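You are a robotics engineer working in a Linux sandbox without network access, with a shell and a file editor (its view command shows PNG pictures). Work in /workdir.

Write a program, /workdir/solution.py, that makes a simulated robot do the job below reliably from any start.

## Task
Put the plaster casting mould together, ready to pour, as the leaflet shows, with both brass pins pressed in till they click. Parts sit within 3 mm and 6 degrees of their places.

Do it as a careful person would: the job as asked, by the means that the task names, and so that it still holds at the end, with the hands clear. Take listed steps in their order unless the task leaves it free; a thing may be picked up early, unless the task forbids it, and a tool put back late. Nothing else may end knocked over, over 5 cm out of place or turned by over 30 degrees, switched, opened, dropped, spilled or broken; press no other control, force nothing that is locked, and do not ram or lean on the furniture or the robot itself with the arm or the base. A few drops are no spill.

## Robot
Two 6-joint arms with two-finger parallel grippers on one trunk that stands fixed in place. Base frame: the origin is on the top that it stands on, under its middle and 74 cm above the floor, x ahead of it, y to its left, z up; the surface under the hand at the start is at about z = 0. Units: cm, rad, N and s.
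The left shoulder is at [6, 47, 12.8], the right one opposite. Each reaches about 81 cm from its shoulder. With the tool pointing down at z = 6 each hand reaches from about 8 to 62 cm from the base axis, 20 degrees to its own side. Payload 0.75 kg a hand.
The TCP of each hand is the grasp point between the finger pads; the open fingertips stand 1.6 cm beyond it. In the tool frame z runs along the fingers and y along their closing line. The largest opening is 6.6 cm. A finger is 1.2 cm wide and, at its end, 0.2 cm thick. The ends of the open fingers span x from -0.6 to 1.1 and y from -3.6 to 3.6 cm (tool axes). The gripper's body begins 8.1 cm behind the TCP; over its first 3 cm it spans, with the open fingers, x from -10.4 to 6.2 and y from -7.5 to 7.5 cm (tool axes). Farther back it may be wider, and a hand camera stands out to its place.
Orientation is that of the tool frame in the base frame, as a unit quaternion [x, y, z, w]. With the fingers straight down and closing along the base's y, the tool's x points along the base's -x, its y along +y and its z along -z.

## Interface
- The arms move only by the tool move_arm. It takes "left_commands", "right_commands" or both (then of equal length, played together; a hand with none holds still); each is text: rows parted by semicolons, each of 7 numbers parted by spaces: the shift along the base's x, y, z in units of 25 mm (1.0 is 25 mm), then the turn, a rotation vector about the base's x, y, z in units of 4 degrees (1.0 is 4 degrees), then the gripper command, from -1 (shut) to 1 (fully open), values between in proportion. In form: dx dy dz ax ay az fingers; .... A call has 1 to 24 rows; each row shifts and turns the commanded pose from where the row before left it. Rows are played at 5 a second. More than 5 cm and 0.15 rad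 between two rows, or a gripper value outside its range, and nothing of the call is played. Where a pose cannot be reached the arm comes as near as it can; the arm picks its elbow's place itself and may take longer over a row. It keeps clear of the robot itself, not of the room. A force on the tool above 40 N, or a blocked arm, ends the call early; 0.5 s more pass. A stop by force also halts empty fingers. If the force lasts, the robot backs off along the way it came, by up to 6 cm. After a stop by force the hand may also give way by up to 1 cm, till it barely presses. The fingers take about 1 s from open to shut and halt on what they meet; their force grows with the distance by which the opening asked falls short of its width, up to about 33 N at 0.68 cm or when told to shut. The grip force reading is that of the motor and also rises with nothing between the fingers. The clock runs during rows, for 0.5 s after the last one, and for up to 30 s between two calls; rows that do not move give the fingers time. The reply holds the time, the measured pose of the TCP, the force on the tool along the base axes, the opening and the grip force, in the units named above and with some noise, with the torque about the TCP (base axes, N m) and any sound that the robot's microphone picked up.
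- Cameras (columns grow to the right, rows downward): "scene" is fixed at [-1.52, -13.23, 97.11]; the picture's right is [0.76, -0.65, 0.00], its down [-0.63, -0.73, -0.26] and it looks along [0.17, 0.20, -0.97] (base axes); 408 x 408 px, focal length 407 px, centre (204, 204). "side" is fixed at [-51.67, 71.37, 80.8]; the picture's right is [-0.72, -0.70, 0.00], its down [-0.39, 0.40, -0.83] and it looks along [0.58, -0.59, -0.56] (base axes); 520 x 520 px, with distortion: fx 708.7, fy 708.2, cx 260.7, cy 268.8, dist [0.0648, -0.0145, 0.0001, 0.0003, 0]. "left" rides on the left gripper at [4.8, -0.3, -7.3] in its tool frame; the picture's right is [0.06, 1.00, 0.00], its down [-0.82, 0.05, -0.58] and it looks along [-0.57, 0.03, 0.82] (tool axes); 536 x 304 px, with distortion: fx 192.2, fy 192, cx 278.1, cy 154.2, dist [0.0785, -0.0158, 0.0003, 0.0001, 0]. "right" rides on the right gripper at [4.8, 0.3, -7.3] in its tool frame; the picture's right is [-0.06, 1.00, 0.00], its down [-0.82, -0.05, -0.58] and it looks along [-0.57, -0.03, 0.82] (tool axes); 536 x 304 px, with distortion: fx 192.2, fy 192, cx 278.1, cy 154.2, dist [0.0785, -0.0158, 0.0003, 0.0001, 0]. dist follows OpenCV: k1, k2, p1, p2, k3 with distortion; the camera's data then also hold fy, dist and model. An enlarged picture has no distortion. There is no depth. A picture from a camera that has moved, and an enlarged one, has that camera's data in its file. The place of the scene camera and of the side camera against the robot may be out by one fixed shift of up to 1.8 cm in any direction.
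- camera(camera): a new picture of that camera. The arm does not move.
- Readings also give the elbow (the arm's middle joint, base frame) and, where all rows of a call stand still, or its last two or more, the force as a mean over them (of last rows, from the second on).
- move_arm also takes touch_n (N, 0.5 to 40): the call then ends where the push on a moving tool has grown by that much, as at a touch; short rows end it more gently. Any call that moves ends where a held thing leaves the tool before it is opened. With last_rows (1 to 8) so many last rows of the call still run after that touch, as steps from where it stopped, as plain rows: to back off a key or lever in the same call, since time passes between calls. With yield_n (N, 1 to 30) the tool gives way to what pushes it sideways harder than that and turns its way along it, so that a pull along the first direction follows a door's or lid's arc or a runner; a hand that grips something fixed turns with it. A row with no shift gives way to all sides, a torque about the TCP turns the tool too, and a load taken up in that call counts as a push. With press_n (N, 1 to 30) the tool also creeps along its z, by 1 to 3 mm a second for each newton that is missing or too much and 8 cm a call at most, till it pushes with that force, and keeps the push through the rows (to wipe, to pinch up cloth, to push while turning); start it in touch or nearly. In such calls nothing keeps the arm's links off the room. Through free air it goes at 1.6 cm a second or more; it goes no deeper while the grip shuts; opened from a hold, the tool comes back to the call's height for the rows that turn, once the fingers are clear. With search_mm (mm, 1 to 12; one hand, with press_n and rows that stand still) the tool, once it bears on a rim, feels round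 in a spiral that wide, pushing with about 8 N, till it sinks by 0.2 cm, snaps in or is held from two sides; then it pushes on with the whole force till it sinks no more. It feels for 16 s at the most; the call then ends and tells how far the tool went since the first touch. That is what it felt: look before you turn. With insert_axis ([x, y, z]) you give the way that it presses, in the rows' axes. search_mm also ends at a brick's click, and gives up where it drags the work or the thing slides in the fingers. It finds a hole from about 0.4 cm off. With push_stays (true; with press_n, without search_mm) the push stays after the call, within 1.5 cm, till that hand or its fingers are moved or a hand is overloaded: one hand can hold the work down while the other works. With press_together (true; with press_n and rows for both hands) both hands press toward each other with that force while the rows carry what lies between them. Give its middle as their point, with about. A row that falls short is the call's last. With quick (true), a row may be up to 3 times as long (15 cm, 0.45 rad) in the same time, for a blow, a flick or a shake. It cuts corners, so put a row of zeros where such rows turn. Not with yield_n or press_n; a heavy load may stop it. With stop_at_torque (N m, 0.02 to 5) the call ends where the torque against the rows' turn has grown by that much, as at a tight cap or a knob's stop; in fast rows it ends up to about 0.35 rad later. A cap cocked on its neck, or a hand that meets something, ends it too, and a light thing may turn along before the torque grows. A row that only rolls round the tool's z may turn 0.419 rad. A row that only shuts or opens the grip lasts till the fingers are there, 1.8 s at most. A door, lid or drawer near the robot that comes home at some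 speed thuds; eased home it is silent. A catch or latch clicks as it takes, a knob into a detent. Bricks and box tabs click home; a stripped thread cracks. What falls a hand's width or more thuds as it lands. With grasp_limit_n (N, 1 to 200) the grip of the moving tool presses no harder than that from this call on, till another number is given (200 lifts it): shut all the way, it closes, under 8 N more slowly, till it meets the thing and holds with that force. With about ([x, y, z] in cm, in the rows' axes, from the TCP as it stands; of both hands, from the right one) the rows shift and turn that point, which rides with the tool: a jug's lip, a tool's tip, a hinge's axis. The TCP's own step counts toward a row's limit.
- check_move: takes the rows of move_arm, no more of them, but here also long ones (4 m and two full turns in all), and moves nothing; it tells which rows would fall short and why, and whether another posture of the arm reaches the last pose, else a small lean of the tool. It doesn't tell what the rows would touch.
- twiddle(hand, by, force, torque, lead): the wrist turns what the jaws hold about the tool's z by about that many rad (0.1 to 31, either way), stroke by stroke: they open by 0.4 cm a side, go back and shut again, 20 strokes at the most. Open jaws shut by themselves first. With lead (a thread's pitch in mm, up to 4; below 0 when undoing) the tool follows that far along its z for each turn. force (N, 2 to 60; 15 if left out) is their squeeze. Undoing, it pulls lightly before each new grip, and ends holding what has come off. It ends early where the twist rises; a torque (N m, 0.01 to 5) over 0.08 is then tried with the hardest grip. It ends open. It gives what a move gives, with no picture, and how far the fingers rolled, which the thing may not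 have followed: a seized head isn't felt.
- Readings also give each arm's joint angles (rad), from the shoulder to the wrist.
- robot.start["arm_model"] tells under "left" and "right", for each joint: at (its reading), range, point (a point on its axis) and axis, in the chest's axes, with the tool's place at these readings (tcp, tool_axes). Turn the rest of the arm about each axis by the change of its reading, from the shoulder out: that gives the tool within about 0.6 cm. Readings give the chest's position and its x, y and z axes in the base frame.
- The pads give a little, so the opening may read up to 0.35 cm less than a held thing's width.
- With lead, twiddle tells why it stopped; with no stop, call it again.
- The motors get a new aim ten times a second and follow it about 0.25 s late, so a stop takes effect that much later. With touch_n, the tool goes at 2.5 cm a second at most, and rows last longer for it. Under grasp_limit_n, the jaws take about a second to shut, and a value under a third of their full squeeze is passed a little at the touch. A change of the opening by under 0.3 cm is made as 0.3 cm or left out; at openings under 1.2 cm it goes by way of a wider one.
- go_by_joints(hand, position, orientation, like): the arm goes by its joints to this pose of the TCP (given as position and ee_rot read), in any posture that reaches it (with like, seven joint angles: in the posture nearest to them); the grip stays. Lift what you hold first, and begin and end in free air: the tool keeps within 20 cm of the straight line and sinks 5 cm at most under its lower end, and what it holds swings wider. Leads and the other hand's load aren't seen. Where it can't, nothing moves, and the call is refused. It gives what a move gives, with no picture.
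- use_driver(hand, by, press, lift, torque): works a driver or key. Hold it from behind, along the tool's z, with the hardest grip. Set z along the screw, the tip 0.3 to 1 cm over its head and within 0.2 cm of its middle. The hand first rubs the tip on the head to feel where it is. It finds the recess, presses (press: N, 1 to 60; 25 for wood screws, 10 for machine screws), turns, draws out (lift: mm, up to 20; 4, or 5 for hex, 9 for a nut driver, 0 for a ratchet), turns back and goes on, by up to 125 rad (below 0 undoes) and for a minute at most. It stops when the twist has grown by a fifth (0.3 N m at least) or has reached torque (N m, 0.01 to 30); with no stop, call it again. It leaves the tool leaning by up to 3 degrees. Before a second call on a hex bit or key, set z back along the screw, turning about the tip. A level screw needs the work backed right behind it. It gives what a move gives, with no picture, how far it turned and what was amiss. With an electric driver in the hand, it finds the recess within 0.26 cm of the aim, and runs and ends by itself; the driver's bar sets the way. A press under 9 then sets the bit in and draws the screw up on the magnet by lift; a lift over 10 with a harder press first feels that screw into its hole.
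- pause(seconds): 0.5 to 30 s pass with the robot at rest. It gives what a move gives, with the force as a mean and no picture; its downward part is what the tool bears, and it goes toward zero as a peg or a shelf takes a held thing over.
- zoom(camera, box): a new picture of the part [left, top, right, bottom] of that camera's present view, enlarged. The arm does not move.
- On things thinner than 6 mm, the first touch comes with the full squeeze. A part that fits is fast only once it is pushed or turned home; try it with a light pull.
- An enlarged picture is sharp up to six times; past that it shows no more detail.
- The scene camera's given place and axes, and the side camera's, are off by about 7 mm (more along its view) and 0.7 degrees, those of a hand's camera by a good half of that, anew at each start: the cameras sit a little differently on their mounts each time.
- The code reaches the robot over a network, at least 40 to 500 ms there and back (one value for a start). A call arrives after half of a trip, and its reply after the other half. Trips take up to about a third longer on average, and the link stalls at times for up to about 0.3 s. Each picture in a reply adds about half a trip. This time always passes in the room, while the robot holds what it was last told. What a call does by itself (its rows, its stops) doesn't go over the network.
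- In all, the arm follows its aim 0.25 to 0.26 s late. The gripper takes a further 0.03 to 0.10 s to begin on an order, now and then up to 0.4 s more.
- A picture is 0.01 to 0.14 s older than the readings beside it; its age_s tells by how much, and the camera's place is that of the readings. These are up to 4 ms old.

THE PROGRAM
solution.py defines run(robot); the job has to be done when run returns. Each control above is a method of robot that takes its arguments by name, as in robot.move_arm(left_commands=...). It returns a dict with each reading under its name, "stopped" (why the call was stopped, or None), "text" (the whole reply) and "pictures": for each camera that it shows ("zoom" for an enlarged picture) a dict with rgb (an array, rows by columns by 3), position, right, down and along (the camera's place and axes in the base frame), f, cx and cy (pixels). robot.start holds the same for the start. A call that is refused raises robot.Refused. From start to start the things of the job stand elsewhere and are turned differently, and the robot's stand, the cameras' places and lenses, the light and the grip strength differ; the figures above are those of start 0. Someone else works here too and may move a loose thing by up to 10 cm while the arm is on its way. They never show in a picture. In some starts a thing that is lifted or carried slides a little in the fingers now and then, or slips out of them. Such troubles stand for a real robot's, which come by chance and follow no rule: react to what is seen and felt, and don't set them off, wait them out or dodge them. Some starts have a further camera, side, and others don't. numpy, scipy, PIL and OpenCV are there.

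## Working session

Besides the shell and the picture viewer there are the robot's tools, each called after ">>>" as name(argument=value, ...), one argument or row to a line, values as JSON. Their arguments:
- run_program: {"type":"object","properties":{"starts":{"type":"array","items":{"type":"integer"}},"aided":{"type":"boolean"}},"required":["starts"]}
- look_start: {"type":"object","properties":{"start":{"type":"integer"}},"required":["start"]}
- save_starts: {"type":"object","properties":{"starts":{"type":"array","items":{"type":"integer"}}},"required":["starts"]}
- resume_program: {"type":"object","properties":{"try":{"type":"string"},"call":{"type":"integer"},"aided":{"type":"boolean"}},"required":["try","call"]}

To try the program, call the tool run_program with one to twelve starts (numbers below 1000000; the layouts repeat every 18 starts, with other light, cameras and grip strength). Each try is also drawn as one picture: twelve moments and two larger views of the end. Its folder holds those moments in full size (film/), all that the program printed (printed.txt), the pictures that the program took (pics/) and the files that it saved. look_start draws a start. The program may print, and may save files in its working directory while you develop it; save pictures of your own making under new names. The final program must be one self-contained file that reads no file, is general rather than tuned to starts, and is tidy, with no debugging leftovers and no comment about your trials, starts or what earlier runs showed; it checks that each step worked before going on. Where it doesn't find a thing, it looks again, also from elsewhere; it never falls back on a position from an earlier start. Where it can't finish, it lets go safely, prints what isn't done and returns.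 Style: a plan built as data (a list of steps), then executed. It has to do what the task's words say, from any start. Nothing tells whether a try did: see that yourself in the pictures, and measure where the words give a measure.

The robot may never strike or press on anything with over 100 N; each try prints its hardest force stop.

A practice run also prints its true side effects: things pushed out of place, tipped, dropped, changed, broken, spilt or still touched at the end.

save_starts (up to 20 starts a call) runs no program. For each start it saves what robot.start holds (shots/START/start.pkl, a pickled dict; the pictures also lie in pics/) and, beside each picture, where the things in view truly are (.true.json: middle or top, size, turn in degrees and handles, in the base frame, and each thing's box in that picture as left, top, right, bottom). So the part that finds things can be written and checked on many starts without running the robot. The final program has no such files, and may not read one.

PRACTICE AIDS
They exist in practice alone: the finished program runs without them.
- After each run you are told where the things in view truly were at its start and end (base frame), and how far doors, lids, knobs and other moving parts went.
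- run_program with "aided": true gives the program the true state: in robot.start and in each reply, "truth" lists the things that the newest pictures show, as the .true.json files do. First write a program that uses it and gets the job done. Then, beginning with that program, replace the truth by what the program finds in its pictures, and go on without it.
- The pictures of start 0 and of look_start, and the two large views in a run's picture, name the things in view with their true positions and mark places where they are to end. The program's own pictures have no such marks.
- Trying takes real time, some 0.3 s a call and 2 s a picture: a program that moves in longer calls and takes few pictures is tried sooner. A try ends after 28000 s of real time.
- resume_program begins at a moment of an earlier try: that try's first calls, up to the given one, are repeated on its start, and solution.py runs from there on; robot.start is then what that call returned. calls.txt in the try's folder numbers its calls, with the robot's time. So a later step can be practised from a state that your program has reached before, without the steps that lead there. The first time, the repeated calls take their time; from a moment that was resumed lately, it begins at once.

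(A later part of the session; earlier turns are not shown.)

```bash
cd /workdir && cat src/50_world.py
```

```text
# ------------------------------------------------------------------ the lie of the table

CELL = 0.25
MAP_X, MAP_Y = np.arange(-20, 95, CELL), np.arange(-80, 80, CELL)
MAP_POINTS = grid(MAP_X, MAP_Y).reshape(len(MAP_X), len(MAP_Y), 2)
WORK_AREA = np.array([(-7, -56), (78, 50)])
POLE = Shape([lathe([(4.5, 0), (4.5, 9)], sides=16),
              np.vstack([ring(2.6, 9, sides=12), ring(3.2, 70, (-14, 0), sides=12)])], step=5)
PEDESTAL = Shape([lathe([(10.5, 0), (10.5, 2.2)], sides=16), lathe([(6.5, 0), (6.5, 17)], sides=16)], step=5)
LEAFLET_STAND = Shape([[(x, y, z) for x in (-21, 21) for y, z in ((-9.65, 0), (-9.65, 0.5), (5.4, 26.5), (9.7, 0))]],
                      step=5)
CLOTH_TINT = ((-2.0, -0.15), (-1.0, 2.0))


def map_cells(points):
    return tuple(np.clip(np.rint((points[..., k] - axis[0]) / CELL).astype(int), 0, len(axis) - 1)
                 for k, axis in enumerate((MAP_X, MAP_Y)))


def raise_heights(heights, shape, pose):
    for solid, planes in zip(shape.solids, shape.planes):
        rows, cols = map_cells(moved(pose, solid))
        part = np.s_[rows.min():rows.max() + 1, cols.min():cols.max() + 1]
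        planes = planes @ inverse(pose)
        rise = np.where(np.abs(planes[:, 2]) < 1e-6, 1e-6, planes[:, 2])
        levels = (0.03 * (1 - rise ** 2) - planes[:, 3] - MAP_POINTS[part] @ planes[:, :2].T) / rise
        top, bottom = levels[..., rise > 0].min(-1), levels[..., rise < 0].max(-1)
        heights[part] = np.maximum(heights[part], np.where(top >= bottom, top, 0))


class Terrain:
    """A height map that tells how much room there is round points."""
    REACHES = np.array([-1, 0, 1, 2, 3, 4, 6, 8, 12, 16, 22, 30])

    def __init__(self, heights):
        self.heights = heights
        kernels = [cv2.getStructuringElement(form, (3, 3)) for form in (cv2.MORPH_CROSS, cv2.MORPH_RECT)]
        grown = itertools.accumulate(range(self.REACHES[-1]), lambda h, k: cv2.dilate(h, kernels[k % 2]),
                                     initial=heights)
        layers = [layer for k, layer in enumerate(grown) if k in self.REACHES]
        self.layers = np.stack([cv2.erode(heights, kernels[0])] + layers, -1)
        self.least = np.r_[-np.inf, (self.REACHES[:-1] + 0.5) * CELL].astype(np.float32)

    def room(self, points):
        above = points[..., 2:].astype(np.float32) - self.layers[map_cells(points)]
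        return np.maximum(above, self.least).min(-1)


# ------------------------------------------------------------------ the things on it, and the cameras

GOOD_MATCH, NO_MATCH = 0.42, 0.28
IN_FINGERS = [spread((0.06, 0.015, 0.06), (0.012, 0.028, 0.008)) * scale ** 2 for scale in (0.3, 1, 4, 9)]
AT_REST = [spread((0.06, 0.06, 0.08), 0.02) * scale ** 2 for scale in (1, 4, 10)]
SEATED = [spread(0.1, (0.004, 0.004, 0.03)), *AT_REST]
PUSHED = [spread((way, way, 0.003), (0.0005, 0.0005, 0.07 * way)) for way in (0.03, 0.4, 1.6)]
SEARCHES = {  # for the parts that have no colour of their own: ways to lie, likeliest first, and the match needed
    HALF: [([(down, ALL_ROUND) for down in (-Z, (0.2, 0, -1))], 0.44),
           ([(down, ALL_ROUND) for down in ((0.1, 0.2, -1), (0.1, -0.2, -1), (-0.2, 0, -1))], 0.44),
           (HALF.rests[1:], 0.58)],
    COLLAR: [(COLLAR.rests[::2], 0.5), ([((0.3, 0, -1), ALL_ROUND)], 0.5), (COLLAR.rests[1:2], 0.6)]}


class Thing(Node):
    def __init__(self, kind, local, parent=None):
        super().__init__(local, parent)
        self.kind, self.goal, self.presses, self.shunts, self.clicked = kind, None, 0, 0, False
        self.match, self.doubted, self.ambiguous, self.outlooks = 1.0, False, bool(kind.lookalikes), []

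    @property
    def middle(self):
        return moved(self.pose, self.kind.shape.centre)

    @property
    def bottom(self):
        return moved(self.pose, self.kind.shape.corners)[:, 2].min()

    @property
    def item(self):
        return self.kind.shape, self.pose

    def may_have_moved(self, shifts, turns):
        self.loosen(spread(shifts, turns), shift(self.middle))


class Camera(Node):
    def __init__(self, robot, name, arm=None):
        picture = robot.start["pictures"][name]
        self.robot, self.name, self.white = robot, name, None
        self.size, self.lens = np.array(picture["rgb"].shape[1::-1]), View.of(picture)
        super().__init__(inverse(arm.pose) @ self.lens.pose if arm else self.lens.pose, arm)

    def current(self, view):
        view.pose, view.white = self.pose, self.white
        return view

    def picture(self):
        return self.current(View.of(self.robot.camera(camera=self.name)["pictures"][self.name]))

    def close_up(self, point, reach):
        """A picture that shows at least `reach` round a point, enlarged unless the camera rides on a hand."""
        if self.parent:
            return self.picture()
        lens = self.current(self.lens)
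        half = np.clip(reach * lens.pixels_per_cm(point), self.size[0] / 12, self.size.min() / 2 - 1)
        middle = np.clip(lens.project(point) + (self.size - lens.size) / 2, half + 0.5, self.size - half - 0.5)
        reply = self.robot.zoom(camera=self.name, box=np.r_[middle - half, middle + half].tolist())
        return self.current(View.of(reply["pictures"]["zoom"]))

    def mosaic(self):
        """The whole work area in one sharp picture."""
        view = self.picture()
        detail = view.pixels_per_cm(np.r_[WORK_AREA.mean(0), 0])
        whole, side = view.cut((0, 0), view.size, 8.5 / detail), self.size[0] * detail / 8.5
        area = view.project(np.insert(grid(*np.linspace(*WORK_AREA, 20).T), 2, 0, axis=1))
        area = area[view.contains(area)]
        counts = np.ceil(np.ptp(area, axis=0) / side).astype(int)
        for pixel in grid(*map(np.linspace, area.min(0) + side / 2, area.max(0) - side / 2, counts)):
            if np.any(np.abs(area - pixel).max(1) < side / 2):
                spot = view.on_level(pixel, 0)
                whole.paste(self.close_up(spot, 0.52 * side / view.pixels_per_cm(spot)))
        return whole


class World:
    """All that is known of the things. `places` lists for each part where it belongs on the foot."""

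    def __init__(self, robot, places):
        self.belief, self.things, self.mirages, self.places = Belief(), [], [], places
        self.cloth, self.unseen = np.zeros((2, *MAP_POINTS.shape[:2]), bool)
        self.arms = [self.belief.add(Arm(robot, name), spread(0.012, 0.04)) for name in ("right", "left")]
        self.fixed = [self.belief.add(Camera(robot, name), spread(1.3, 0.012))
                      for name in ("scene", "side") if name in robot.start["pictures"]]
        for arm in self.arms:
            arm.camera = self.belief.add(Camera(robot, arm.name, arm), spread((0.25, 0.25, 0.5), 0.005))
            self.observe_fingers(arm, arm.camera.lens)

    def all_of(self, kind):
        return [thing for thing in self.things if thing.kind is kind]

    def loose_parts(self):
        return [thing for thing in self.things if thing.kind in PARTS and not thing.goal]

    @property
    def foot(self):
        return self.all_of(FOOT)[0]

    @property
    def board(self):
        return self.all_of(BOARD)[0]

    @property
    def is_calibrated(self):
        return any(arm.calibrated for arm in self.arms)

    def is_over_foot(self, thing):
        return np.all(np.abs(moved(inverse(self.foot.pose), thing.middle)[:2]) < FOOT.shape.corners.max(0)[:2])

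    def is_sunk(self, thing, motion):
        """Whether a motion would take a thing well into the board or the table."""
        corners = moved(inverse(self.board.pose) @ motion @ thing.pose, thing.kind.shape.corners)
        over_board = np.all(np.abs(corners[:, :2]) < BOARD.shape.corners.max(0)[:2] - 1, axis=1)
        return np.min(corners[:, 2] - BOARD_TOP * over_board) < -1.0

    def fixtures(self):
        return [(POLE, np.eye(4))] + [(PEDESTAL, shift(arm.shoulder * (1, 1, 0))) for arm in self.arms]

    def heights(self, without=()):
        heights = np.zeros(MAP_POINTS.shape[:2], np.float32)
        for thing in self.things:
            if thing not in without and thing.parent not in self.arms:
                raise_heights(heights, LEAFLET_STAND if thing.kind is LEAFLET else thing.kind.shape, thing.pose)
            if thing.kind is BOARD:
                for *seat, radius in SEATS[PIN] + SEATS[FUNNEL]:
                    heights[np.linalg.norm(MAP_POINTS - moved(thing.pose, seat)[:2], axis=2) < radius] = seat[2]
        return heights

    def ground(self):
        """The heights of all that loose parts can lie on."""
        return self.heights([thing for thing in self.things if thing.kind not in (BOARD, FOOT) and not thing.goal])

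    def heaps(self):
        """The heights allowed for cloth, and for whatever may lie out of sight where no part is known to be."""
        unknown = self.unseen.astype(np.uint8)
        for thing in self.things:
            if thing.kind in PARTS and thing.parent is None:
                cell = map_cells(thing.middle)
                cv2.circle(unknown, (int(cell[1]), int(cell[0])), int((thing.kind.shape.radius + 5) / CELL), 0, -1)
        return np.minimum(2 * CELL * cv2.distanceTransform(unknown | self.cloth, cv2.DIST_L2, 3), 12)

    def obstacles(self, without=()):
        heights = np.maximum(self.heights(without), self.heaps())
        if not self.is_calibrated:
            heights = cv2.dilate(heights, np.ones((17, 17))) + 1.0
        for item in self.fixtures():
            raise_heights(heights, *item)
        return heights

    def screens(self, camera, without=()):
        """All that may stand in a camera's way to some things. The board itself hides only what lies beside it."""
        beside = any(thing.kind in PARTS and thing.bottom < BOARD_TOP / 2 for thing in without)
        screens = [(thing.kind.shape if beside else thing.kind.tinted, thing.pose, 0.04 * (thing.kind in PARTS))
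                   for thing in self.things if thing not in without]
        for arm in self.arms:
            frames = arm.frames(arm.q + arm.offsets)
            screens += [(*item, 0.06) for item in arm.fingers(FINGERS)]
            if arm is not camera.parent:
                screens += [(PALM, frames[5], 0.3), (LINK, frames[1], 0.3), (LINK, frames[2], 0.3)]
        return screens + [(POLE, np.eye(4), 0.0)]

    # -------------------------------------------------------------- following things that are known

    def align(self, camera, view, node, items, screens, detail):
        """Lay items that ride on a node over a picture. Gives the motion, and what to tell the belief."""
        view = camera.current(view)
        edges = expected_edges(view, items, screens)
        if edges.weights.sum() < 25:
            return None, None
        about = edges.points.mean(0)
        slopes = self.belief.slopes(node, about, camera)
        doubt = self.belief.doubt(slopes) + spread(0.025, 0.003)
        found = register(view, items, doubt, about, screens, detail)
        return twisted(found.closest, about), (slopes, doubt, found.twist, found.covariance)

    def observe(self, camera, view, thing, enough=GOOD_MATCH):
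        """Correct the belief by a picture of a thing. Tells whether it is there, or None if that cannot be told."""
        screens = self.screens(camera, [thing])
        motion, news = self.align(camera, view, thing, [thing.item], screens, thing.kind.detail)
        if motion is None:
            return None
        score, seen = quality(view, thing.kind, motion @ thing.pose, screens)
        _, doubt, twist, _ = news
        if score < enough or twist @ np.linalg.solve(doubt, twist) > 40:
            return None if seen < 0.4 or NO_MATCH < score < enough else False
        if self.is_calibrated and thing.kind in PARTS and not thing.parent and self.is_sunk(thing, motion):
            return False
        self.belief.absorb(*news)
        if thing.kind is FOOT and seen > 0.5:
            on, _ = tint_spots(camera.current(view), *thing.item, screens)
            camera.white = np.median(sample(view.rgb, on[None])[0], axis=0).astype(np.float32)
        return True

    def refit(self, camera, view, thing, leeways, guesses=(), at=None, ceiling=1.0):
        """Observe a thing that may have slid or tipped, or be at another guess, taking the least leeway that fits.

        It turns about its middle, or else `at` a frame of its own. A match above `ceiling` earns no more leeway.
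        """
        at = shift(thing.kind.shape.centre) if at is None else at
        screens, known, options = self.screens(camera, [thing]), self.belief.covariance, []
        for (level, leeway), (rank, guess) in itertools.product(enumerate(leeways), enumerate([thing.local, *guesses])):
            thing.local, self.belief.covariance = guess, known.copy()
            thing.loosen(leeway, thing.pose @ at)
            motion, news = self.align(camera, view, thing, [thing.item], screens, thing.kind.detail)
            sound = motion is not None and news[2] @ np.linalg.solve(news[1], news[2]) < 25
            score = quality(view, thing.kind, motion @ thing.pose, screens)[0] if sound else 0.0
            merit = max(min(score, ceiling), GOOD_MATCH) - 0.04 * level - 0.03 * (rank > 0)
            options.append((merit, max(score, GOOD_MATCH), guess, self.belief.covariance))
        _, thing.match, thing.local, self.belief.covariance = max(options, key=lambda option: option[0])
        return self.observe(camera, view, thing)

    def check(self, camera, view, thing):
        """Observe a thing. If much of the foot shows but does not match, it has been pushed, with all that is on it."""
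        if thing.kind is not FOOT or camera.parent:
            return self.observe(camera, view, thing)
        if self.observe(camera, view, thing, enough=0.55):
            return True
        _, length = agreement(camera.current(view), [thing.item], self.screens(camera, [thing]))
        return self.refit(camera, view, thing, PUSHED) if length > 25 * view.pixels_per_cm(thing.middle) else None

    def tell_apart(self, camera, view, thing):
        """Settle by a picture which way round a thing lies, if one way matches clearly best."""
        kind, screens, motions = thing.kind, self.screens(camera, [thing]), (np.eye(4), *thing.kind.lookalikes)
        poses = [fitted_pose(camera.current(view), kind, thing.pose @ m, spread(0.35, 0.08), screens) for m in motions]
        scores = np.array([quality(view, kind, pose, screens)[0] for pose in poses])
        best = scores.argmax()
        if scores[best] > max(scores[0] + 0.05, GOOD_MATCH):
            thing.displace(motions[best])
            thing.may_have_moved(0.35, 0.08)
            self.observe(camera, view, thing)
            self.rest(thing)
        thing.ambiguous = scores[best] < max(np.sort(scores)[-2] + 0.11, 0.65)

    def has_toppled(self, camera, view, kind, pose, without=()):
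        """Whether a picture shows a coloured part that should stand at a pose much rather as lying there."""
        middle = moved(pose, kind.shape.centre)
        spot = self.ground_at(camera.current(view), view.project(middle[None]))[0]
        if not kind.tint or np.linalg.norm(spot - middle) > 30:
            return False
        lying, _ = identify(view, kind, spot, [rest for rest in kind.rests if rest[0][2] > -0.9],
                            self.screens(camera, [*without, self.board, self.foot]))
        return lying > max(quality(view, kind, pose, self.screens(camera, without))[0] + 0.12, 0.65)

    def review(self, camera, view, without=()):
        """Observe all that a picture shows sharply. Gives the loose things that it shows not to be there."""
        return [thing for thing in self.things
                if thing not in without and thing.kind not in (LEAFLET, BOARD) and thing.parent not in self.arms
                and camera.current(view).pixels_per_cm(thing.middle) > 0.7 * thing.kind.detail
                and self.check(camera, view, thing) is False and not thing.clicked]

    def share_seen(self, lens, pose, thing):
        """How much of a thing a camera would see from a pose."""
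        view = View(lens.rgb, pose, lens.f, lens.centre)
        screens = [(*other.item, 0.0) for other in self.things if other is not thing] + [(POLE, np.eye(4), 0.0)]
        return in_sight(view, moved(thing.pose, thing.kind.shape.inner), screens).mean()

    def observe_fingers(self, arm, view):
        """Learn how a hand's camera sits from its open fingers, once two pictures agree on where they are."""
        blades = arm.fingers(BLADES)
        motion, news = self.align(arm.camera, view, arm, blades, [], 8.0)
        if motion is not None and agreement(view, [(shape, motion @ pose) for shape, pose in blades])[0] > 0.6:
            tip = moved(inverse(arm.camera.pose) @ motion @ arm.pose, TIP)
            if any(np.linalg.norm(tip - earlier) < 0.15 for earlier in arm.tips):
                self.belief.absorb(*news)
            arm.tips.append(tip)

    def look(self, things, cameras):
        """Look at things with cameras. Tells for each whether it is where it is thought to be (None: unseen)."""
        verdicts = [[] for _ in things]
        for camera in cameras:
            points = np.vstack([moved(thing.pose, thing.kind.shape.inner) for thing in things])
            shown = in_sight(camera.current(camera.lens), points, self.screens(camera, things))
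            if shown.mean() < 0.05:
                continue
            middle = (points.min(0) + points.max(0)) / 2
            view = camera.close_up(middle, np.linalg.norm(points - middle, axis=1).max() + 2)
            for thing, verdict in zip(things, verdicts):
                verdict.append(self.check(camera, view, thing))
        return [True if True in verdict else False if False in verdict else None for verdict in verdicts]

    def rest(self, thing):
        """Use that a thing rests on what is under it, and flat where it can."""
        kind = thing.kind
        ground = self.ground()
        down = -thing.pose[2, :3]
        if kind.is_round and abs(down[2]) < 0.99:
            thing.displace(turn(Z * ((np.arctan2(down[1], down[0]) + SPIN / 2) % SPIN - SPIN / 2)))
        tilt = levelling(kind, thing.pose)
        skin = np.vstack([kind.shape.corners, kind.shape.points])
        points = moved(turn(tilt, thing.middle) @ thing.pose, skin)
        levels = ground[map_cells(points[points[:, 2] < points[:, 2].min() + 0.15])]
        most = (0.2 if kind.shape.radius < 3 else 0.08) * (2 if np.ptp(ground[map_cells(points)]) < 0.1 else 1)
        if (np.ptp(levels) < 0.1 and np.linalg.norm(tilt) < most) or not kind.grasps:
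            height = {FOOT: BOARD_TOP, BOARD: 0}.get(kind, np.median(levels)) - points[:, 2].min()
            self.belief.measure(self.belief.slopes(thing, thing.middle)[2:5], np.r_[height, tilt[:2]],
                                (0.03, *[0.04 / kind.shape.radius] * 2))
        else:
            points = moved(thing.pose, skin)
            gaps = points[:, 2] - cv2.erode(ground, np.ones((3, 3)))[map_cells(points)]
            self.belief.measure(self.belief.slopes(thing, points[gaps.argmin()])[2:3], -gaps.min(keepdims=True), 0.4)

    # -------------------------------------------------------------- finding things

    def missing(self):
        return [kind for kind, count in WANTED.items() if len(self.all_of(kind)) < count]

    def forget(self, thing):
        self.things = [other for other in self.things if thing not in (other, other.parent)]

    def is_free(self, kind, pose):
        """Whether a thing could be there without being in something that is known."""
        points = moved(pose, kind.shape.inner)
        solids = [(thing.kind.tinted, thing.pose, 0.0) for thing in self.things if thing.kind is not LEAFLET]
        solids += [(LEAFLET_STAND, thing.pose @ shift(0, 0, -1), -0.7) for thing in self.all_of(LEAFLET)]
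        slack = 0.3 if self.is_calibrated else 2.5
        solids += [(shape, at @ shift(0, 0, -1.6 * slack), -slack) for shape, at in self.fixtures()]
        return kind not in PARTS or all(np.mean(shape.distance(moved(inverse(at), points)) < margin) < 0.25
                                        for shape, at, margin in solids)

    def is_mirage(self, kind, spot):
        """Whether the fixed cameras have shown a thing at a spot before, and a hand has not borne it out."""
        return any(thing.kind is kind and np.linalg.norm((thing.middle - spot)[:2]) < 1.5 for thing in self.mirages)

    def ground_at(self, view, pixels):
        """Where the rays through pixels meet the mould, or else a level between the table's and the board's."""
        spots = view.on_level(pixels, 0.8)
        if self.all_of(BOARD) and self.all_of(FOOT):
            mould = [thing for thing in self.things if thing.goal and thing.kind in (HALF, COLLAR)] + [self.foot]
            for level in np.arange(BOARD_TOP + FOOT_TOP, min(18, view.eye[2] - 2), 0.8):
                tops = view.on_level(pixels, level)
                for thing in mould:
                    hit = thing.kind.shape.distance(moved(inverse(thing.pose), tops - 0.4 * Z)) < 0
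                    spots[hit] = tops[hit]
        return spots

    def unexplained(self, view):
        """A picture without the edges of the things that are known."""
        edges = expected_edges(view, [thing.item for thing in self.things if thing.kind not in (BOARD, LEAFLET)])
        return View(view.rgb, view.pose, view.f, view.centre, view.white, edges.points)

    def candidates(self, camera, view, kind, rests):
        """Spots in a picture where a thing of some kind may lie, best first."""
        found, kept, screens = [], [], self.screens(camera, self.all_of(BOARD) + self.all_of(FOOT))
        spacing = view.f * (0.12 if kind is HALF else 0.2)
        for spot in self.ground_at(view, grid(*[np.arange(spacing / 3, n + spacing / 2, spacing) for n in view.size])):
            reach = 0.55 * spacing / view.pixels_per_cm(spot)
            near = np.all(np.abs(spot[:2] - np.clip(spot[:2], *WORK_AREA)) < reach)
            if kind in PARTS:
                near &= BOARD.shape.distance(moved(inverse(self.board.pose), spot[None]))[0] < reach + 16
            if near and (camera.parent is None or np.linalg.norm(spot - view.eye) < 45):
                found += seek(view, kind, ways_to_lie(kind, rests, spot), reach, places=3)
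        for _, pose in sorted(found, key=lambda entry: -entry[0]):
            under = np.r_[moved(pose, kind.shape.centre)[:2], moved(pose, kind.shape.corners)[:, 2].min()]
            spot = self.ground_at(view, view.project(under[None]))[0]
            pose = shift(spot - under) @ pose
            apart = all(np.linalg.norm(spot - other) > 0.7 * kind.shape.radius for other in kept)
            if apart and np.all(spot[:2] == np.clip(spot[:2], *WORK_AREA)) and self.is_free(kind, pose) \
                    and in_sight(view, moved(pose, kind.shape.inner), screens).mean() > 0.25:
                kept.append(spot)
                yield spot

    def adopt(self, camera, view, kind, pose, doubt):
        thing = self.belief.add(Thing(kind, pose), np.zeros((6, 6)))
        thing.ride_on(camera)
        thing.fix(thing.local)
        thing.ride_on(None)
        thing.may_have_moved(doubt, (kind.tilt / 2, kind.tilt / 2, 0.05))
        self.things.append(thing)
        self.observe(camera, view, thing)
        if thing.ambiguous:
            self.tell_apart(camera, view, thing)
        return thing

    def find_seated(self, camera, view, kind, poses):
        """Add things that a picture shows at any of some exact poses."""
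        screens = self.screens(camera)
        for pose in poses:
            middle = moved(pose, kind.shape.centre)
            taken = any(np.linalg.norm(thing.middle - middle) < 1.5 for thing in self.all_of(kind))
            if kind in self.missing() and not taken:
                pose = fitted_pose(view, kind, pose, spread(0.15, 0.03), screens, reach=5)
                score, seen = quality(view, kind, pose, screens)
                if score > 0.55 and seen > 0.3 and not self.has_toppled(camera, view, kind, pose):
                    self.adopt(camera, view, kind, pose, 0.2)

    def find_leaflet(self, camera, view):
        """The leaflet stands behind the board and faces it."""
        options = []
        for spot in grid(np.arange(-15, 16, 3), np.arange(24, 34, 3), [0]):
            tried = [self.board.pose @ shift(spot) @ turn(Z * heading) for heading in np.arange(-20, 21, 2.5) * DEG]
            for _, pose in seek(view, LEAFLET, tried, 2):
                pose = fitted_pose(view, LEAFLET, pose, spread((1, 1, 0.05), (0.002, 0.002, 0.04)), reach=12)
                options.append((quality(view, LEAFLET, pose, self.screens(camera))[0], pose))
        score, pose = max(options, key=lambda option: option[0], default=(0.0, None))
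        if score > NO_MATCH:
            self.things.append(self.belief.add(Thing(LEAFLET, inverse(self.board.pose) @ pose, self.board),
                                               spread(0.5, 0.01)))

    def find(self, camera, view, kind):
        """Add the things of a kind that are missing, as far as a picture shows them."""
        if kind not in self.missing() or (kind not in (BOARD, FOOT) and {BOARD, FOOT} & set(self.missing())):
            return
        view = camera.current(view)
        if kind is LEAFLET:
            return self.find_leaflet(camera, view)
        if kind in PARTS:
            self.find_seated(camera, view, kind, [self.board.pose @ shift(seat[:3]) for seat in SEATS.get(kind, ())]
                             + [self.foot.pose @ place for owner, place in self.places if owner is kind])
        for rests, enough in SEARCHES.get(kind, [(kind.rests, 0.58 if kind in PARTS else 0.44)]):
            judged, view = [], self.unexplained(view) if kind in SEARCHES else view
            for spot in itertools.islice(self.candidates(camera, view, kind, rests), 7):
                if kind not in self.missing():
                    return
                if camera.parent is None and self.is_mirage(kind, spot):
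                    continue
                screens = self.screens(camera, self.all_of(BOARD) + self.all_of(FOOT))
                score, pose = identify(view, kind, spot, rests, screens)
                if 0.42 < score < 0.72 and view.pixels_per_cm(spot) < 2 * kind.detail and camera.parent is None:
                    closer = camera.close_up(spot, 2 * kind.shape.radius)
                    closer.explained = view.explained
                    score, pose = identify(closer, kind, spot, rests, screens)
                if score > enough + 0.12 and self.is_free(kind, pose):
                    self.rest(self.adopt(camera, view, kind, pose, 1.0))
                elif score > enough:
                    judged.append((score, pose))
            for _, pose in sorted(judged, key=lambda entry: -entry[0]):
                if kind in self.missing() and self.is_free(kind, pose):
                    self.rest(self.adopt(camera, view, kind, pose, 1.0))
            if kind not in self.missing():
                return

    def map_cloth(self, camera, view):
        """Mark each big patch of cloth colour, and what the picture leaves out away from the board."""
        points = np.insert(MAP_POINTS, 2, 1.5, axis=2)
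        cloth = sample(camera.current(view).likeness(CLOTH_TINT), view.project(points)) > 0.5
        for thing in self.all_of(CLAMP) + self.all_of(LEAFLET):
            cloth[cloth] = ~thing.kind.shape.hides(moved(inverse(thing.pose), view.eye),
                                                   moved(inverse(thing.pose), points[cloth] * (1, 1, 0.1)), grow=0.5)
        cloth = cv2.morphologyEx(cloth.astype(np.uint8), cv2.MORPH_OPEN, np.ones((3, 3)))
        cloth = cv2.morphologyEx(cloth, cv2.MORPH_CLOSE, cv2.getStructuringElement(cv2.MORPH_ELLIPSE, (17, 17)))
        _, labels, stats, _ = cv2.connectedComponentsWithStats(cloth)
        self.cloth = (cloth > 0) & (stats[labels, cv2.CC_STAT_AREA] * CELL ** 2 > 25)
        beyond_board = np.abs(moved(inverse(self.board.pose), points)) - BOARD.shape.corners.max(0)
        self.unseen = ~view.contains(view.project(points)) & (beyond_board[..., :2].max(2) > 5)
```

```bash
cd /workdir && cat src/40_arm.py src/60_planner.py
```

```text
# ------------------------------------------------------------------ what is known of where things are

class Trouble(Exception):
    """Something did not go as meant."""


class GiveUp(Exception):
    """Going on would do more harm than good."""


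def carry_twist(pose):
    """The matrix that takes a twist in a frame's own axes to one about the origin."""
    rot = pose[:3, :3]
    return np.block([[rot, np.cross(pose[:3, 3], rot.T).T], [np.zeros((3, 3)), rot]])


class Belief:
    """One Kalman filter over the errors of all cameras, joints and things, six to a node."""

    def __init__(self):
        self.nodes, self.covariance = [], np.zeros((0, 0))

    def add(self, node, covariance):
        node.belief, node.slot = self, slice(6 * len(self.nodes), 6 * len(self.nodes) + 6)
        self.nodes.append(node)
        self.covariance = np.pad(self.covariance, (0, 6))
        self.covariance[node.slot, node.slot] = covariance
        return node

    def slopes(self, node, about, seen_from=None):
        """How the errors twist a node about a point, relative to another node or to the room."""
        slopes = np.zeros((6, len(self.covariance)))
        for sign, link in ((1, node), (-1, seen_from)):
            while link is not None:
                slopes[:, link.slot] += sign * link.twists()
                link = link.parent
        return carry_twist(shift(-np.asarray(about))) @ slopes

    def doubt(self, slopes):
        return slopes @ self.covariance @ slopes.T

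    def restate(self, node, slopes):
        """Let a node's errors be from now on these sums of the present ones."""
        change = np.eye(len(self.covariance))
        change[node.slot] = slopes
        self.covariance = change @ self.covariance @ change.T

    def absorb(self, slopes, before, mean, after):
        """Take in that a quantity, with covariance `before`, has turned out as `mean` with covariance `after`."""
        gain = self.covariance @ slopes.T @ np.linalg.inv(before)
        self.covariance -= gain @ (before - after) @ gain.T
        self.covariance = (self.covariance + self.covariance.T) / 2
        for node in self.nodes:
            node.correct(gain[node.slot] @ mean)

    @contextmanager
    def on_trial(self):
        """Take back all that has been learnt meanwhile if trouble shows it to be unsound."""
        covariance, states = self.covariance.copy(), [(node, getattr(node, node.state)) for node in self.nodes]
        try:
            yield
        except Trouble:
            self.covariance = covariance
            for node, state in states:
                setattr(node, node.state, state)
            raise

    def measure(self, slopes, values, noise):
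        noise = np.diag(np.broadcast_to(noise, len(values)) ** 2.0)
        self.absorb(slopes, self.doubt(slopes) + noise, values, np.zeros_like(noise))


class Node:
    """A frame whose pose is estimated, in the room or riding on a parent."""
    state = "local"

    def __init__(self, local, parent=None):
        self.local, self.parent = local, parent

    @property
    def pose(self):
        return self.local if self.parent is None else self.parent.pose @ self.local

    def twists(self):
        return carry_twist(self.pose)

    def correct(self, error):
        self.local = self.local @ twisted(error, np.zeros(3))

    def loosen(self, covariance, at):
        """Allow that it has moved by a twist about the origin of frame `at`, in that frame's axes."""
        into = carry_twist(inverse(self.pose) @ at)
        self.belief.covariance[self.slot, self.slot] += into @ covariance @ into.T

    def ride_on(self, parent):
        pose = self.pose
        self.belief.restate(self, carry_twist(inverse(pose)) @ self.belief.slopes(self, np.zeros(3), parent))
        self.parent, self.local = parent, pose if parent is None else inverse(parent.pose) @ pose

    def fix(self, local):
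        """Take the frame to be at a pose on its parent for certain."""
        self.belief.restate(self, np.zeros((6, len(self.belief.covariance))))
        self.local = local

    def displace(self, motion):
        """Move the frame by a known motion in its own axes."""
        self.belief.restate(self, carry_twist(inverse(motion)) @ np.eye(len(self.belief.covariance))[self.slot])
        self.local = self.local @ motion


# ------------------------------------------------------------------ the arms

JOINT_AXES = (2, 1, 1, 2, 1, 2)
JOINT_STEPS = np.array([(0, 0, 0), (0, 0, 0), (5.955, 0, 30), (0, 0, 20), (0, 0, 10), (0, 0, 20)])
JOINT_RANGE = np.array([(-1.05, 1.32), (-1.2, 1.15), (0.5, 2.95), (-2.95, 2.95), (0.28, 2.12), (-2.97, 2.97)])
JOINT_ENDS = np.array([(-1.1, 1.36), (-1.25, 1.19), (0.34, 3.0), (-3.0, 3.0), (0.18, 2.16), (-3.01, 3.01)])
PARKED = np.array([-0.45, 0.0, 1.2, 0.0, 1.94, -0.45])
PLAY = np.array([5, 11, 7, 1.6, 1.6, 3]) * 1e-3
SAG = np.array([0, -15, -9, 0, 0, 0]) * 1e-3
STIFFNESS = np.array([70, 220, 200, 35, 70, 10]) * 100.0


class Arm:
    """An arm with soft joints. `q` is what its motors read, `aim` what they are told, `offsets` their errors.

    `leads` tells how far its aim must lead each joint before it moves, backward and forward.
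    """
    state, parent = "offsets", None

    def __init__(self, robot, name):
        self.robot, self.name = robot, name
        side = 1 if name == "right" else -1
        self.signs = np.array([side, 1, 1, side, 1, side])
        self.shoulder = np.array([6, -47 * side, 12.8])
        self.offsets, self.leads, self.ways = np.zeros(6), SAG + np.outer((-1, 1), PLAY), np.zeros(6)
        self.jaws, self.held, self.grasp, self.clicks = 1.0, None, None, 0
        self.calibrated, self.astray = False, False
        self.failures, self.barred, self.outlooks, self.tips = [], [], [], []
        self.read(robot.start)
        self.aim = self.q

    def frames(self, q):
        """The frame after each joint; the last one is the tool's."""
        angles = q * self.signs
        frames, pose = [], shift(self.shoulder)
        for k, axis in enumerate(JOINT_AXES):
            step = np.tile(shift(JOINT_STEPS[k]), angles.shape[:-1] + (1, 1))
            a, b = (axis + 1) % 3, (axis + 2) % 3
            step[..., a, a] = step[..., b, b] = np.cos(angles[..., k])
            step[..., b, a] = np.sin(angles[..., k])
            step[..., a, b] = -step[..., b, a]
            pose = pose @ step
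            frames.append(pose)
        return frames

    def solve(self, poses):
        """The joint angles that put the tool at poses."""
        wrist = poses[..., :3, 3] - 20 * poses[..., :3, 2] - self.shoulder
        upper, crook = np.hypot(5.955, 30), np.arctan2(5.955, 30)
        bend = np.arccos(np.clip((np.sum(wrist ** 2, -1) - upper ** 2 - 900) / (60 * upper), -1, 1))
        lean = (np.arctan2(np.hypot(wrist[..., 0], wrist[..., 1]), wrist[..., 2])
                - np.arctan2(30 * np.sin(bend), upper + 30 * np.cos(bend)))
        q = np.zeros(poses.shape[:-2] + (6,))
        q[..., 0] = np.arctan2(wrist[..., 1], wrist[..., 0]) * self.signs[0]
        q[..., 1], q[..., 2] = lean - crook, bend + crook
        rot = inverse(self.frames(q)[2]) @ poses
        q[..., 3] = np.arctan2(rot[..., 1, 2], rot[..., 0, 2]) * self.signs[3]
        q[..., 4] = np.arccos(np.clip(rot[..., 2, 2], -1, 1))
        q[..., 5] = np.arctan2(rot[..., 2, 1], -rot[..., 2, 0]) * self.signs[5]
        return q

    def readings_at(self, poses):
        return self.solve(poses) - self.offsets

    def pose_at(self, q):
        return self.frames(q + self.offsets)[5]

    @property
    def pose(self):
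        return self.pose_at(self.q)

    def twists(self):
        frames = self.frames(self.q + self.offsets)
        return np.array([carry_twist(f)[:, 3 + axis] for f, axis in zip(frames, JOINT_AXES)]).T * self.signs

    def correct(self, error):
        self.offsets = self.offsets + error

    def loosen(self, angles):
        self.belief.covariance[self.slot, self.slot] += np.diag(np.broadcast_to(angles, 6) ** 2)

    def fingers(self, shapes):
        return [(shape, self.pose @ shift(0, side * self.width / 2, 0)) for shape, side in zip(shapes, SIDES)]

    def read(self, reply):
        pose = self.frames(np.delete(reply[f"{self.name}_joint angles"], 2))[5]
        pose[:3, 3] = reply[f"{self.name}_position"]
        self.q, self.width = self.solve(pose), reply[f"{self.name}_gripper_width"]
        self.force = np.array(reply.get(f"{self.name}_mean force", reply[f"{self.name}_ft_force"]))
        self.clicks += any(sound in reply["text"] for sound in ("click", "snap"))

    def send(self, aims, rest=2):
        """Play a row for each of the joint aims, then some that stand still."""
        aims = np.array([self.aim, *aims])
        legs = [np.linspace(a, b, 2 + int(size / 1.35))[1:] for a, b, size in zip(aims, aims[1:], self.row_sizes(aims))]
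        aims = np.vstack([aims[:1], *legs, np.tile(aims[-1], (rest, 1))])
        self.loosen(np.sqrt(np.abs(np.diff(aims, axis=0)).sum()) * np.array([4, 4, 4, 8, 8, 8]) * 1e-4)
        while len(aims) > 1:
            poses = self.frames(aims[:25])[5]
            rows = np.c_[np.diff(poses[:, :3, 3], axis=0) / 2.5, rotvec_of(poses[1:] @ inverse(poses[:-1])) / (4 * DEG)]
            text = ";".join(" ".join(f"{value:.5f}" for value in (*row, self.jaws)) for row in rows)
            reply = self.robot.move_arm(**{f"{self.name}_commands": text})
            self.read(reply)
            self.aim, aims = aims[len(rows)], aims[24:]
            fell_short = "out of reach" in reply["text"] or np.abs(self.aim - self.q).max() > 0.25
            if reply["stopped"] or fell_short:
                self.aim, self.astray = self.q, True
                self.barred += [self.q] * (not reply["stopped"])
                raise Trouble(f"the {self.name} arm was stopped: {reply['stopped'] or 'it fell short'}")

    def row_sizes(self, q):
        """How many rows at full pace it takes from each posture to the next."""
        poses = self.frames(q)[5]
        cosines = (np.sum(poses[1:, :3, :3] * poses[:-1, :3, :3], axis=(1, 2)) - 1) / 2
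        return np.max([np.linalg.norm(np.diff(poses[:, :3, 3], axis=0), axis=1) / 3.2,
                       np.arccos(np.clip(cosines, -1, 1)) / 0.1, np.abs(np.diff(q, axis=0)).max(1) / 0.12], axis=0)

    def paced(self, corners, pace):
        """Joint angles, one set a row, along straight legs between corners, starting and ending gently."""
        fine = np.vstack([np.linspace(a, b, 20) for a, b in zip(corners[:-1], corners[1:])])
        covered = np.r_[0, np.cumsum(self.row_sizes(fine))] / pace
        rows = np.arange(int(covered[-1]) + 1 + 2 * (covered[-1] > 1))
        shares = np.cumsum(np.minimum(np.minimum(rows + 1, len(rows) - rows), 3))
        return np.array([np.interp(shares / shares[-1] * covered[-1], covered, joint) for joint in fine.T]).T

    def follow(self, corners, pace=1.0):
        """Pass through joint readings in free air, and learn from the end how far the aims must lead."""
        start, anchor, ways, aims = self.q, self.q, np.zeros(6), []
        for q in self.paced([start, *corners], pace):
            going = np.abs(q - anchor) > 0.0007
            ways, anchor = np.where(going, np.sign(q - anchor), ways), np.where(going, q, anchor)
            aims.append(q + self.lead(ways))
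        self.send(aims)
        error, went = self.aim - self.q - self.lead(ways), self.q - start
        if np.abs(went).max() > 0.15:
            self.leads += error * (ways != 0)
        else:
            self.leads += [ways < 0, ways > 0] * np.where(went * ways > 0.001, 0.6, 1.0) * error
        play = np.clip((self.leads[1] - self.leads[0]) / 2, 0.3 * PLAY, 2 * PLAY)
        self.leads = np.clip(self.leads.mean(0), SAG - 0.03, SAG + 0.03) + np.outer((-1, 1), play)
        self.ways = np.where(ways != 0, ways, self.ways)

    def lead(self, ways):
        """By how much the aims must lead the joints to move them in these directions, or to leave them at rest."""
        return np.select([ways < 0, ways > 0], self.leads, np.clip(self.aim - self.q, *self.leads))

    def glide(self, pose, pace=0.5):
        """Move the tool along a straight line."""
        start = self.pose
        shares = np.linspace(0, 1, 2 + int(gap(start, pose)[0]))[1:]
        corners = self.readings_at(np.array([blend(start, pose, share) for share in shares]))
        if np.abs(np.diff([self.q, *corners], axis=0)).max() > 0.5 or posture_room(corners, JOINT_ENDS).min() < 0:
            self.barred.append(self.q)
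            raise Trouble(f"the {self.name} arm cannot go straight there")
        self.follow(corners, pace)

    def slopes_at(self, point):
        """How each joint shifts and turns a point that rides on the tool."""
        return carry_twist(shift(-moved(self.pose, point))) @ self.twists()

    def settle(self, pose, within, point=TIP):
        """Bring the tool to a pose, trimming with as few joints as will do, since each that moves may overshoot."""
        leads, distances = self.leads.copy(), []
        if gap(pose, self.pose)[0] > 0.3 or gap(pose, self.pose)[1] > 0.03:
            self.glide(pose)
        weights = 1 / np.array([within, within, 1.5 * within, *[0.008 + within / 15] * 3])
        for _ in range(8):
            miss = weights * np.r_[moved(pose, point) - moved(self.pose, point), rotvec_of(pose @ inverse(self.pose))]
            if miss @ miss < 1.5:
                return
            distances.append(np.linalg.norm(miss[:3] / weights[:3]))
            if len(distances) > 3 and min(distances[-3:]) > max(0.4, 2 * within):
                self.leads = leads
                self.ease()
                raise Trouble(f"something is in the way of the {self.name} hand")
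            slopes, used = weights[:, None] * self.slopes_at(point), grid(*[(0, 1)] * 6)[1:]
            steps = np.linalg.pinv(slopes * used[:, None]) @ miss
            risks = used * np.where(steps * self.ways > 0, 0.0006, 0.0016) * np.linalg.norm(slopes, axis=0)
            misses = np.sum((steps @ slopes.T - miss) ** 2 + risks ** 2, axis=1)
            if misses.min() > 0.9 * miss @ miss:
                return
            self.follow([self.q + steps[misses.argmin()]])

    def push(self, way, depth, limit, point=TIP, bearing=0.0):
        """Go along a direction by `depth`, or till a click, or till a force of `limit` gets the tool no farther.

        It bears down meanwhile with a force of `bearing`, tells how far it went, and leaves the arm at ease.
        """
        start, first, gone, force, clicks = self.pose, self.q, 0.0, 0.0, self.clicks
        ways = self.readings_at(shift(min(depth, 1.0) * way) @ start) - first
        lead, slopes = self.lead(ways * (np.abs(ways) > 0.001)), self.slopes_at(point)[:3]
        notch = np.clip(0.25 / np.linalg.norm(slopes @ (way @ slopes / STIFFNESS)), limit / 11, 3.0)
        while gone < depth - 0.07 and force <= limit and self.clicks == clicks and np.linalg.norm(self.force) < 34:
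            ahead = self.readings_at(shift(min(gone + 0.22, depth) * way) @ start)
< truncated lines 307-310 >
...       if force or bearing:
            self.ease()
        return gone

    def ease(self):
        self.send(self.paced([self.aim, self.q + self.leads.mean(0)], 0.5))

    def set_jaws(self, opening):
        jaws = 2 * min(opening, WIDEST) / WIDEST - 1
        if abs(jaws - self.jaws) > 0.01:
            self.jaws = jaws
            self.send([], rest=4)

    def take_over(self, rise):
        """Rise by the joints, so that their aims are known from here on."""
        aim = np.clip(self.readings_at(shift(0, 0, rise) @ self.pose), *JOINT_RANGE.T)
        pose = self.frames(aim)[5]
        self.read(self.robot.go_by_joints(hand=self.name, position=pose[:3, 3].tolist(),
                                          orientation=Rotation.from_matrix(pose[:3, :3]).as_quat().tolist(),
                                          like=np.insert(aim, 2, 0).tolist()))
        self.aim, self.astray, self.leads = aim, False, SAG + np.outer((-1, 1), PLAY)


def posture_room(q, ranges=JOINT_RANGE):
    """How far each posture is from the nearest end of a joint's range: by default, of the range that is planned in."""
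    return np.minimum(q - ranges[:, 0], ranges[:, 1] - q).min(-1)


# ------------------------------------------------------------------ choosing how to move

STAND_OFF, LIFT = 5.0, 4.0
RELAY_COST, LEG_COST = 5.0, 0.8
DOWN = turn(Y * np.pi)
ARM_BALLS = {1: np.array([(0, 0, 18, 3.6), (0, 0, 24, 3.6), (0, 0, 30, 3.6), (6, 0, 30, 3.8)]),
             2: np.array([(0, 0, z, 3.4) for z in (6, 12, 18, 24, 30)]), 5: PALM_BALLS}


@dataclass(eq=False)
class Step:
    """One part to fit, with its pose on the foot."""
    name: str
    kind: Kind
    place: np.ndarray
    entry: float                # how far above its place it meets what takes it
    rise: float                 # the height above its place at which it arrives
    drops: tuple = (0.0,)       # the heights above its place from which it may be let go
    aside: tuple = (0, 0, 0)    # the side from which it comes in, to keep clear of its neighbours
    rests_on: Kind = FOOT
    press: float = 0.0          # the force with which it may be pressed home
    clicks: bool = False
    slides: bool = False        # whether it can be drawn into place where it sits


@dataclass
class Goal:
    """Where a step's part is to go: halfway between its place and where the parts that bear it would have it."""
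    step: Step
    foot: Thing
    bearers: list

    @property
    def pose(self):
        spot = self.step.place[:3, 3]
        slips = [moved(thing.local @ inverse(thing.goal.step.place), spot) - spot for thing in self.bearers]
        return self.foot.pose @ shift(np.mean(slips or [0 * spot], axis=0) * (0.5, 0.5, 0)) @ self.step.place


def raised(pose, height):
    return shift(0, 0, height) @ pose


def backed(pose, distance):
    return pose @ shift(0, 0, -distance)


def variants(kind):
    """The motions that leave a part looking the same."""
    spins = SPIN * np.arange(round(ALL_ROUND / SPIN) if kind.is_round else 1)
    return np.array([twin @ turn(Z * spin) for twin in kind.twins for spin in spins])


def crowding(room, wanted):
    return np.where(room > -0.15, np.maximum(1 - room / wanted, 0) ** 2, np.inf)


class Space:
    """The room that an arm has among the things as they lie. A cost is infinite where a move cannot be made.

    `slack` lets the joints pass their working ranges by a little, for a part that is in the hand already.
    """

    def __init__(self, arm, terrain, slack=0.0):
        self.arm, self.terrain, self.slack = arm, terrain, slack

    def rooms(self, q, openings):
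        """The least room round the fingers, and round the rest of the arm, in each posture."""
        frames = self.arm.frames(q + self.arm.offsets)
        finger = FINGER_POINTS + np.multiply.outer(openings / 2, Y)[..., None, :]
        fingers = moved(frames[5], np.concatenate([finger, finger * (1, -1, 1)], -2))
        body = [(self.terrain.room(moved(frames[k], balls[:, :3])) - balls[:, 3]).min(-1)
                for k, balls in ARM_BALLS.items()]
        return self.terrain.room(fingers + TIP_LEEWAY).min(-1), np.min(body, axis=0)

    def rate(self, stages):
        """The cost of passing through stages, each a stack of tool poses with the openings of the fingers."""
        cost = np.where(stages[0][0][..., 2, 2] < 0.2, 0.0, np.inf)
        postures = np.zeros((len(stages), *cost.shape, 6))
        for q, (poses, _) in zip(postures, stages):
            live = np.isfinite(cost)
            q[live] = self.arm.readings_at(poses[live])
            sound = (posture_room(q) > -self.slack) & (np.abs(q - postures[0]).max(-1) < 1)
            cost[~sound] = np.inf
        for q, (_, openings) in zip(postures, stages):
            live = np.isfinite(cost)
            fingers, body = self.rooms(q[live], np.broadcast_to(openings, cost.shape)[live])
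            cost[live] = np.maximum(cost[live], 5 * crowding(fingers, 0.55) + 6 * crowding(body, 1.8))
        refused = sum(12 * np.exp(-np.sum((postures - q) ** 2, axis=-1) / 0.25 ** 2) for q in self.arm.barred)
        return cost + np.max(strain(postures) + refused, axis=0)

    def rate_handling(self, tools, widths, openings, rise):
        """The cost of coming along the fingers to tool poses, shutting and rising; or of the reverse."""
        return self.rate([(backed(tools, back), openings) for back in (0, 1.5, 3, STAND_OFF)]
                         + [(raised(tools, up), widths) for up in (rise / 2, rise)])

    def rate_grasps(self, kind, grasps, poses, rise=LIFT):
        """The cost of handling a part at poses, for each of its variants and each grasp."""
        tools = (poses[..., None, :, :] @ variants(kind))[..., None, :, :] @ np.array([g.pose for g in grasps])
        widths, openings = np.array([(g.width, g.opening) for g in grasps]).T
        repeats = sum(3 * np.exp(-np.sum((tools - failed)[..., :3, :] ** 2 * (3, 3, 3, 0.2), axis=(-1, -2)))
                      for failed in self.arm.failures)
        return self.rate_handling(tools, widths, openings, rise) + 0.4 * np.maximum(-tools[..., 2, 0], 0) + repeats

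    def rate_stops(self, kind, stops):
        """The same for the best variant at each of many stops."""
        batches = [stops[k:k + 16] for k in range(0, len(stops), 16)]
        return np.vstack([self.rate_grasps(kind, kind.grasps, batch).min(1) for batch in batches])

    def rate_goal(self, kind, grasps, goal):
        """The same at a goal, for each height from which the part is let go."""
        return np.array([self.rate_grasps(kind, grasps, raised(goal.pose, drop), goal.step.rise - drop) + 0.8 * drop
                         for drop in goal.step.drops])

    def viewpoints(self, point, distance):
        """Tool poses from which the hand's camera has a point before it, with their costs."""
        ahead = moved(self.arm.camera.local, distance * unit((0, -0.3, 1)))
        angles = grid(np.arange(0, 360, 20), np.arange(-40, 61, 20))
        poses = np.array([shift(point) @ turn(Z * heading) @ turn(Y * lean) @ DOWN @ shift(-ahead)
                          for heading, lean in angles * DEG])
        return poses, self.rate([(poses, WIDEST), (raised(poses, -2.5), WIDEST)]) + 2.0 * (angles[:, 1] < -30)

    def least_room(self, q):
        arm = self.arm
        fingers, body = self.rooms(q, np.array(arm.width))
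        if arm.held is None:
            return np.minimum(fingers, body)
        skin = arm.held.kind.shape.points
        load = moved(arm.pose_at(q), moved(arm.held.local, skin[::1 + len(skin) // 80]))
        return np.min([fingers, body, self.terrain.room(load).min(-1)], axis=0)

    def route(self, goal):
        """Joint readings to pass through on a clear way to a posture, with as wide a berth as can be had."""
        arm, dice, ends = self.arm, np.random.default_rng(0), np.array([self.arm.q, goal])
        poses, rooms = arm.pose_at(ends), self.least_room(ends)
        if rooms[1] < -0.4:
            raise Trouble(f"the {arm.name} hand has no room where it is to go")
        higher = arm.readings_at(np.vstack([raised(poses, up) for up in (3, 7, 13)]))
        anchors = np.vstack([ends, higher[posture_room(higher) > 0]])
        a, b = dice.choice(anchors, (2, 240))
        strays = dice.normal((0, -0.7, -0.4, 0, 0, 0), (1, 1, 1, 0.5, 1, 0.5), a.shape) * dice.uniform(0, 0.5, (240, 1))
        stations = np.clip(a + (b - a) * np.clip(dice.uniform(-0.4, 1.4, a.shape), 0, 1) + strays, *JOINT_RANGE.T)

        def is_clear(q):
            away = np.linalg.norm(arm.pose_at(q)[:, None, :3, 3] - poses[:, :3, 3], axis=2)
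            wanted = np.min(np.minimum(rooms, 0.7 * rooms) - 0.1 + 0.07 * berth * away, axis=1)
            return self.least_room(q) >= np.minimum(wanted, berth)

        for berth in (2.4, 1.4, 0.7):
            inner = np.vstack([anchors[2:], stations])
            path = shortest_path(np.vstack([ends, inner[is_clear(inner)]]), is_clear)
            if path is not None:
                return path
        raise Trouble(f"the {arm.name} arm has no clear way")


def shortest_path(stations, is_clear):
    """The stations to pass from the first to the second, trying straight legs between them as they are needed."""
    lengths = np.linalg.norm((stations[:, None] - stations) * (1, 1, 1, 0.4, 0.5, 0.2), axis=2)
    lengths, tried = lengths + LEG_COST, set()
    for _ in range(1200):
        distances, toward = dijkstra(lengths, indices=1, return_predecessors=True)
        if np.isinf(distances[0]):
            break
        path = [0]
        while path[-1] != 1:
            path.append(toward[path[-1]])
        for i, j in set(zip(path[:-1], path[1:])) - tried:
            tried.add((i, j))
            a, b = stations[[i, j]]
            if not is_clear(np.linspace(a, b, 2 + int(30 * np.abs(b - a).max()))).all():
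                lengths[i, j] = lengths[j, i] = np.inf
        if np.isfinite(lengths[path[:-1], path[1:]]).all():
            return stations[path[1:]]
    return None


def strain(q):
    """The cost of postures near the ends of the joints' ranges, stretched far, or with a straight wrist."""
    return (2.5 * crowding(posture_room(q), 0.06) + 1.5 * np.maximum(1 - (q[..., 2] - 0.5) / 0.5, 0) ** 2
            + 1.5 * np.maximum(1 - (q[..., 4] - 0.28) / 0.4, 0) ** 2)


def best_index(costs):
    return np.unravel_index(np.argmin(costs), costs.shape)


@dataclass
class Transfer:
    """One carry of a part: by which arm and grasp, on which variant of it, and to which stops if not to its place."""
    cost: float
    thing: Thing
    arm: Arm
    variant: np.ndarray
    grasp: Grasp
    stops: np.ndarray = ()


def resting_places(world, thing, dense=False, ignoring=(), rests=None):
    """Poses on free parts of the board, some way apart, where a part can be set down between two carries."""
    kind, poses, (spacing, step) = thing.kind, [], (4.0, 20 * DEG) if dense else (9.0, 30 * DEG)
    free = np.abs(world.obstacles([thing, *ignoring]) - BOARD_TOP) < 0.4
    room = CELL * cv2.distanceTransform(free.astype(np.uint8), cv2.DIST_L2, 3)
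    spots = moved(world.board.pose, grid(np.arange(-33, 34), np.arange(-12, 13), [BOARD_TOP]))
    for lying in resting_poses(kind, rests or kind.rests[:kind.steady], step):
        rooms = room[map_cells(spots[:, None] + moved(lying, np.vstack([kind.shape.corners, kind.shape.inner])))].min(1)
        while rooms.max() > (0.7 if kind is HALF else 2.0):
            spot = spots[rooms.argmax()]
            poses.append(shift(spot) @ lying)
            rooms[np.linalg.norm(spots - spot, axis=1) < spacing] = 0
    return np.reshape(poses, (-1, 4, 4))


def plan_transfer(world, thing, goal, stops=(), ignoring=()):
    """The best next carry of a part: straight to its goal or by way of some stops; with no goal, just to a stop."""
    kind, terrain = thing.kind, Terrain(world.obstacles([thing, *ignoring]))
    spaces, flaws = [Space(arm, terrain) for arm in world.arms], np.array([g.cost for g in kind.grasps])
    take = np.array([space.rate_grasps(kind, kind.grasps, thing.pose) for space in spaces]) + flaws
    give = np.full_like(take[:, 0], np.inf)
    if goal:
        give = np.array([space.rate_goal(kind, kind.grasps, goal).min(axis=(0, 1)) for space in spaces])
    onward = give
    if len(stops) and np.isfinite(take).any():
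        there = np.array([space.rate_stops(kind, stops) for space in spaces])
        for _ in range(2):
            beyond = (there + flaws + onward[:, None]).min(axis=(0, 2))[:, None] if goal else 0.0
            via = there + RELAY_COST + beyond
            onward = np.minimum(give, via.min(1))
    total = take + onward[:, None]
    hand, variant, grasp = best_index(total)
    transfer = Transfer(total.min(), thing, world.arms[hand], variants(kind)[variant], kind.grasps[grasp])
    if onward[hand, grasp] < give[hand, grasp]:
        costs = via[hand, :, grasp]
        transfer.stops = stops[np.argsort(costs)[:np.sum(costs < costs.min() + 1.0)]]
    return transfer


def cheapest(transfers):
    return min(transfers, key=lambda transfer: transfer.cost)


def plan_delivery(world, things, goal, ignoring=()):
    """The best next carry of any of some parts toward a goal, with ever more stops to choose from till it is good."""
    best = cheapest(plan_transfer(world, thing, goal, (), ignoring) for thing in things)
    for dense, good in ((False, 1.3 * RELAY_COST), (True, 3 * RELAY_COST)):
        if best.cost > good:
            best = cheapest(plan_transfer(world, thing, goal, resting_places(world, thing, dense, ignoring), ignoring)
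                            for thing in things)
    return best


def plan_move(world, things, goal):
    """The best next carry for a goal: that of one of the parts meant for it, or of another that is in their way."""
    best = plan_delivery(world, things, goal)
    others = world.loose_parts()
    ideal = best if best.cost < 2.5 * RELAY_COST else plan_delivery(world, things, goal, others)
    if ideal.cost >= best.cost - RELAY_COST:
        return best
    sites = np.array([moved(pose, ideal.thing.kind.shape.centre)
                      for pose in (ideal.thing.pose, goal.pose, *ideal.stops[:1])])
    for other in others:
        distance = np.linalg.norm(sites - other.middle, axis=1).min()
        if other is not ideal.thing and distance < 16:
            stops = resting_places(world, other)
            away = np.linalg.norm(moved(stops, other.kind.shape.centre[None]) - sites, axis=2).min(1)
            clearing = plan_transfer(world, other, None, stops[away > 26])
            if clearing.cost > 2 * RELAY_COST:
                clearing = plan_transfer(world, other, None, stops[away > 18])
            clearing.cost += (min(plan_delivery(world, [ideal.thing], goal, [other]).cost, 100 + distance)
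                              + RELAY_COST * other.shunts)
            best = cheapest([best, clearing])
    return best
```

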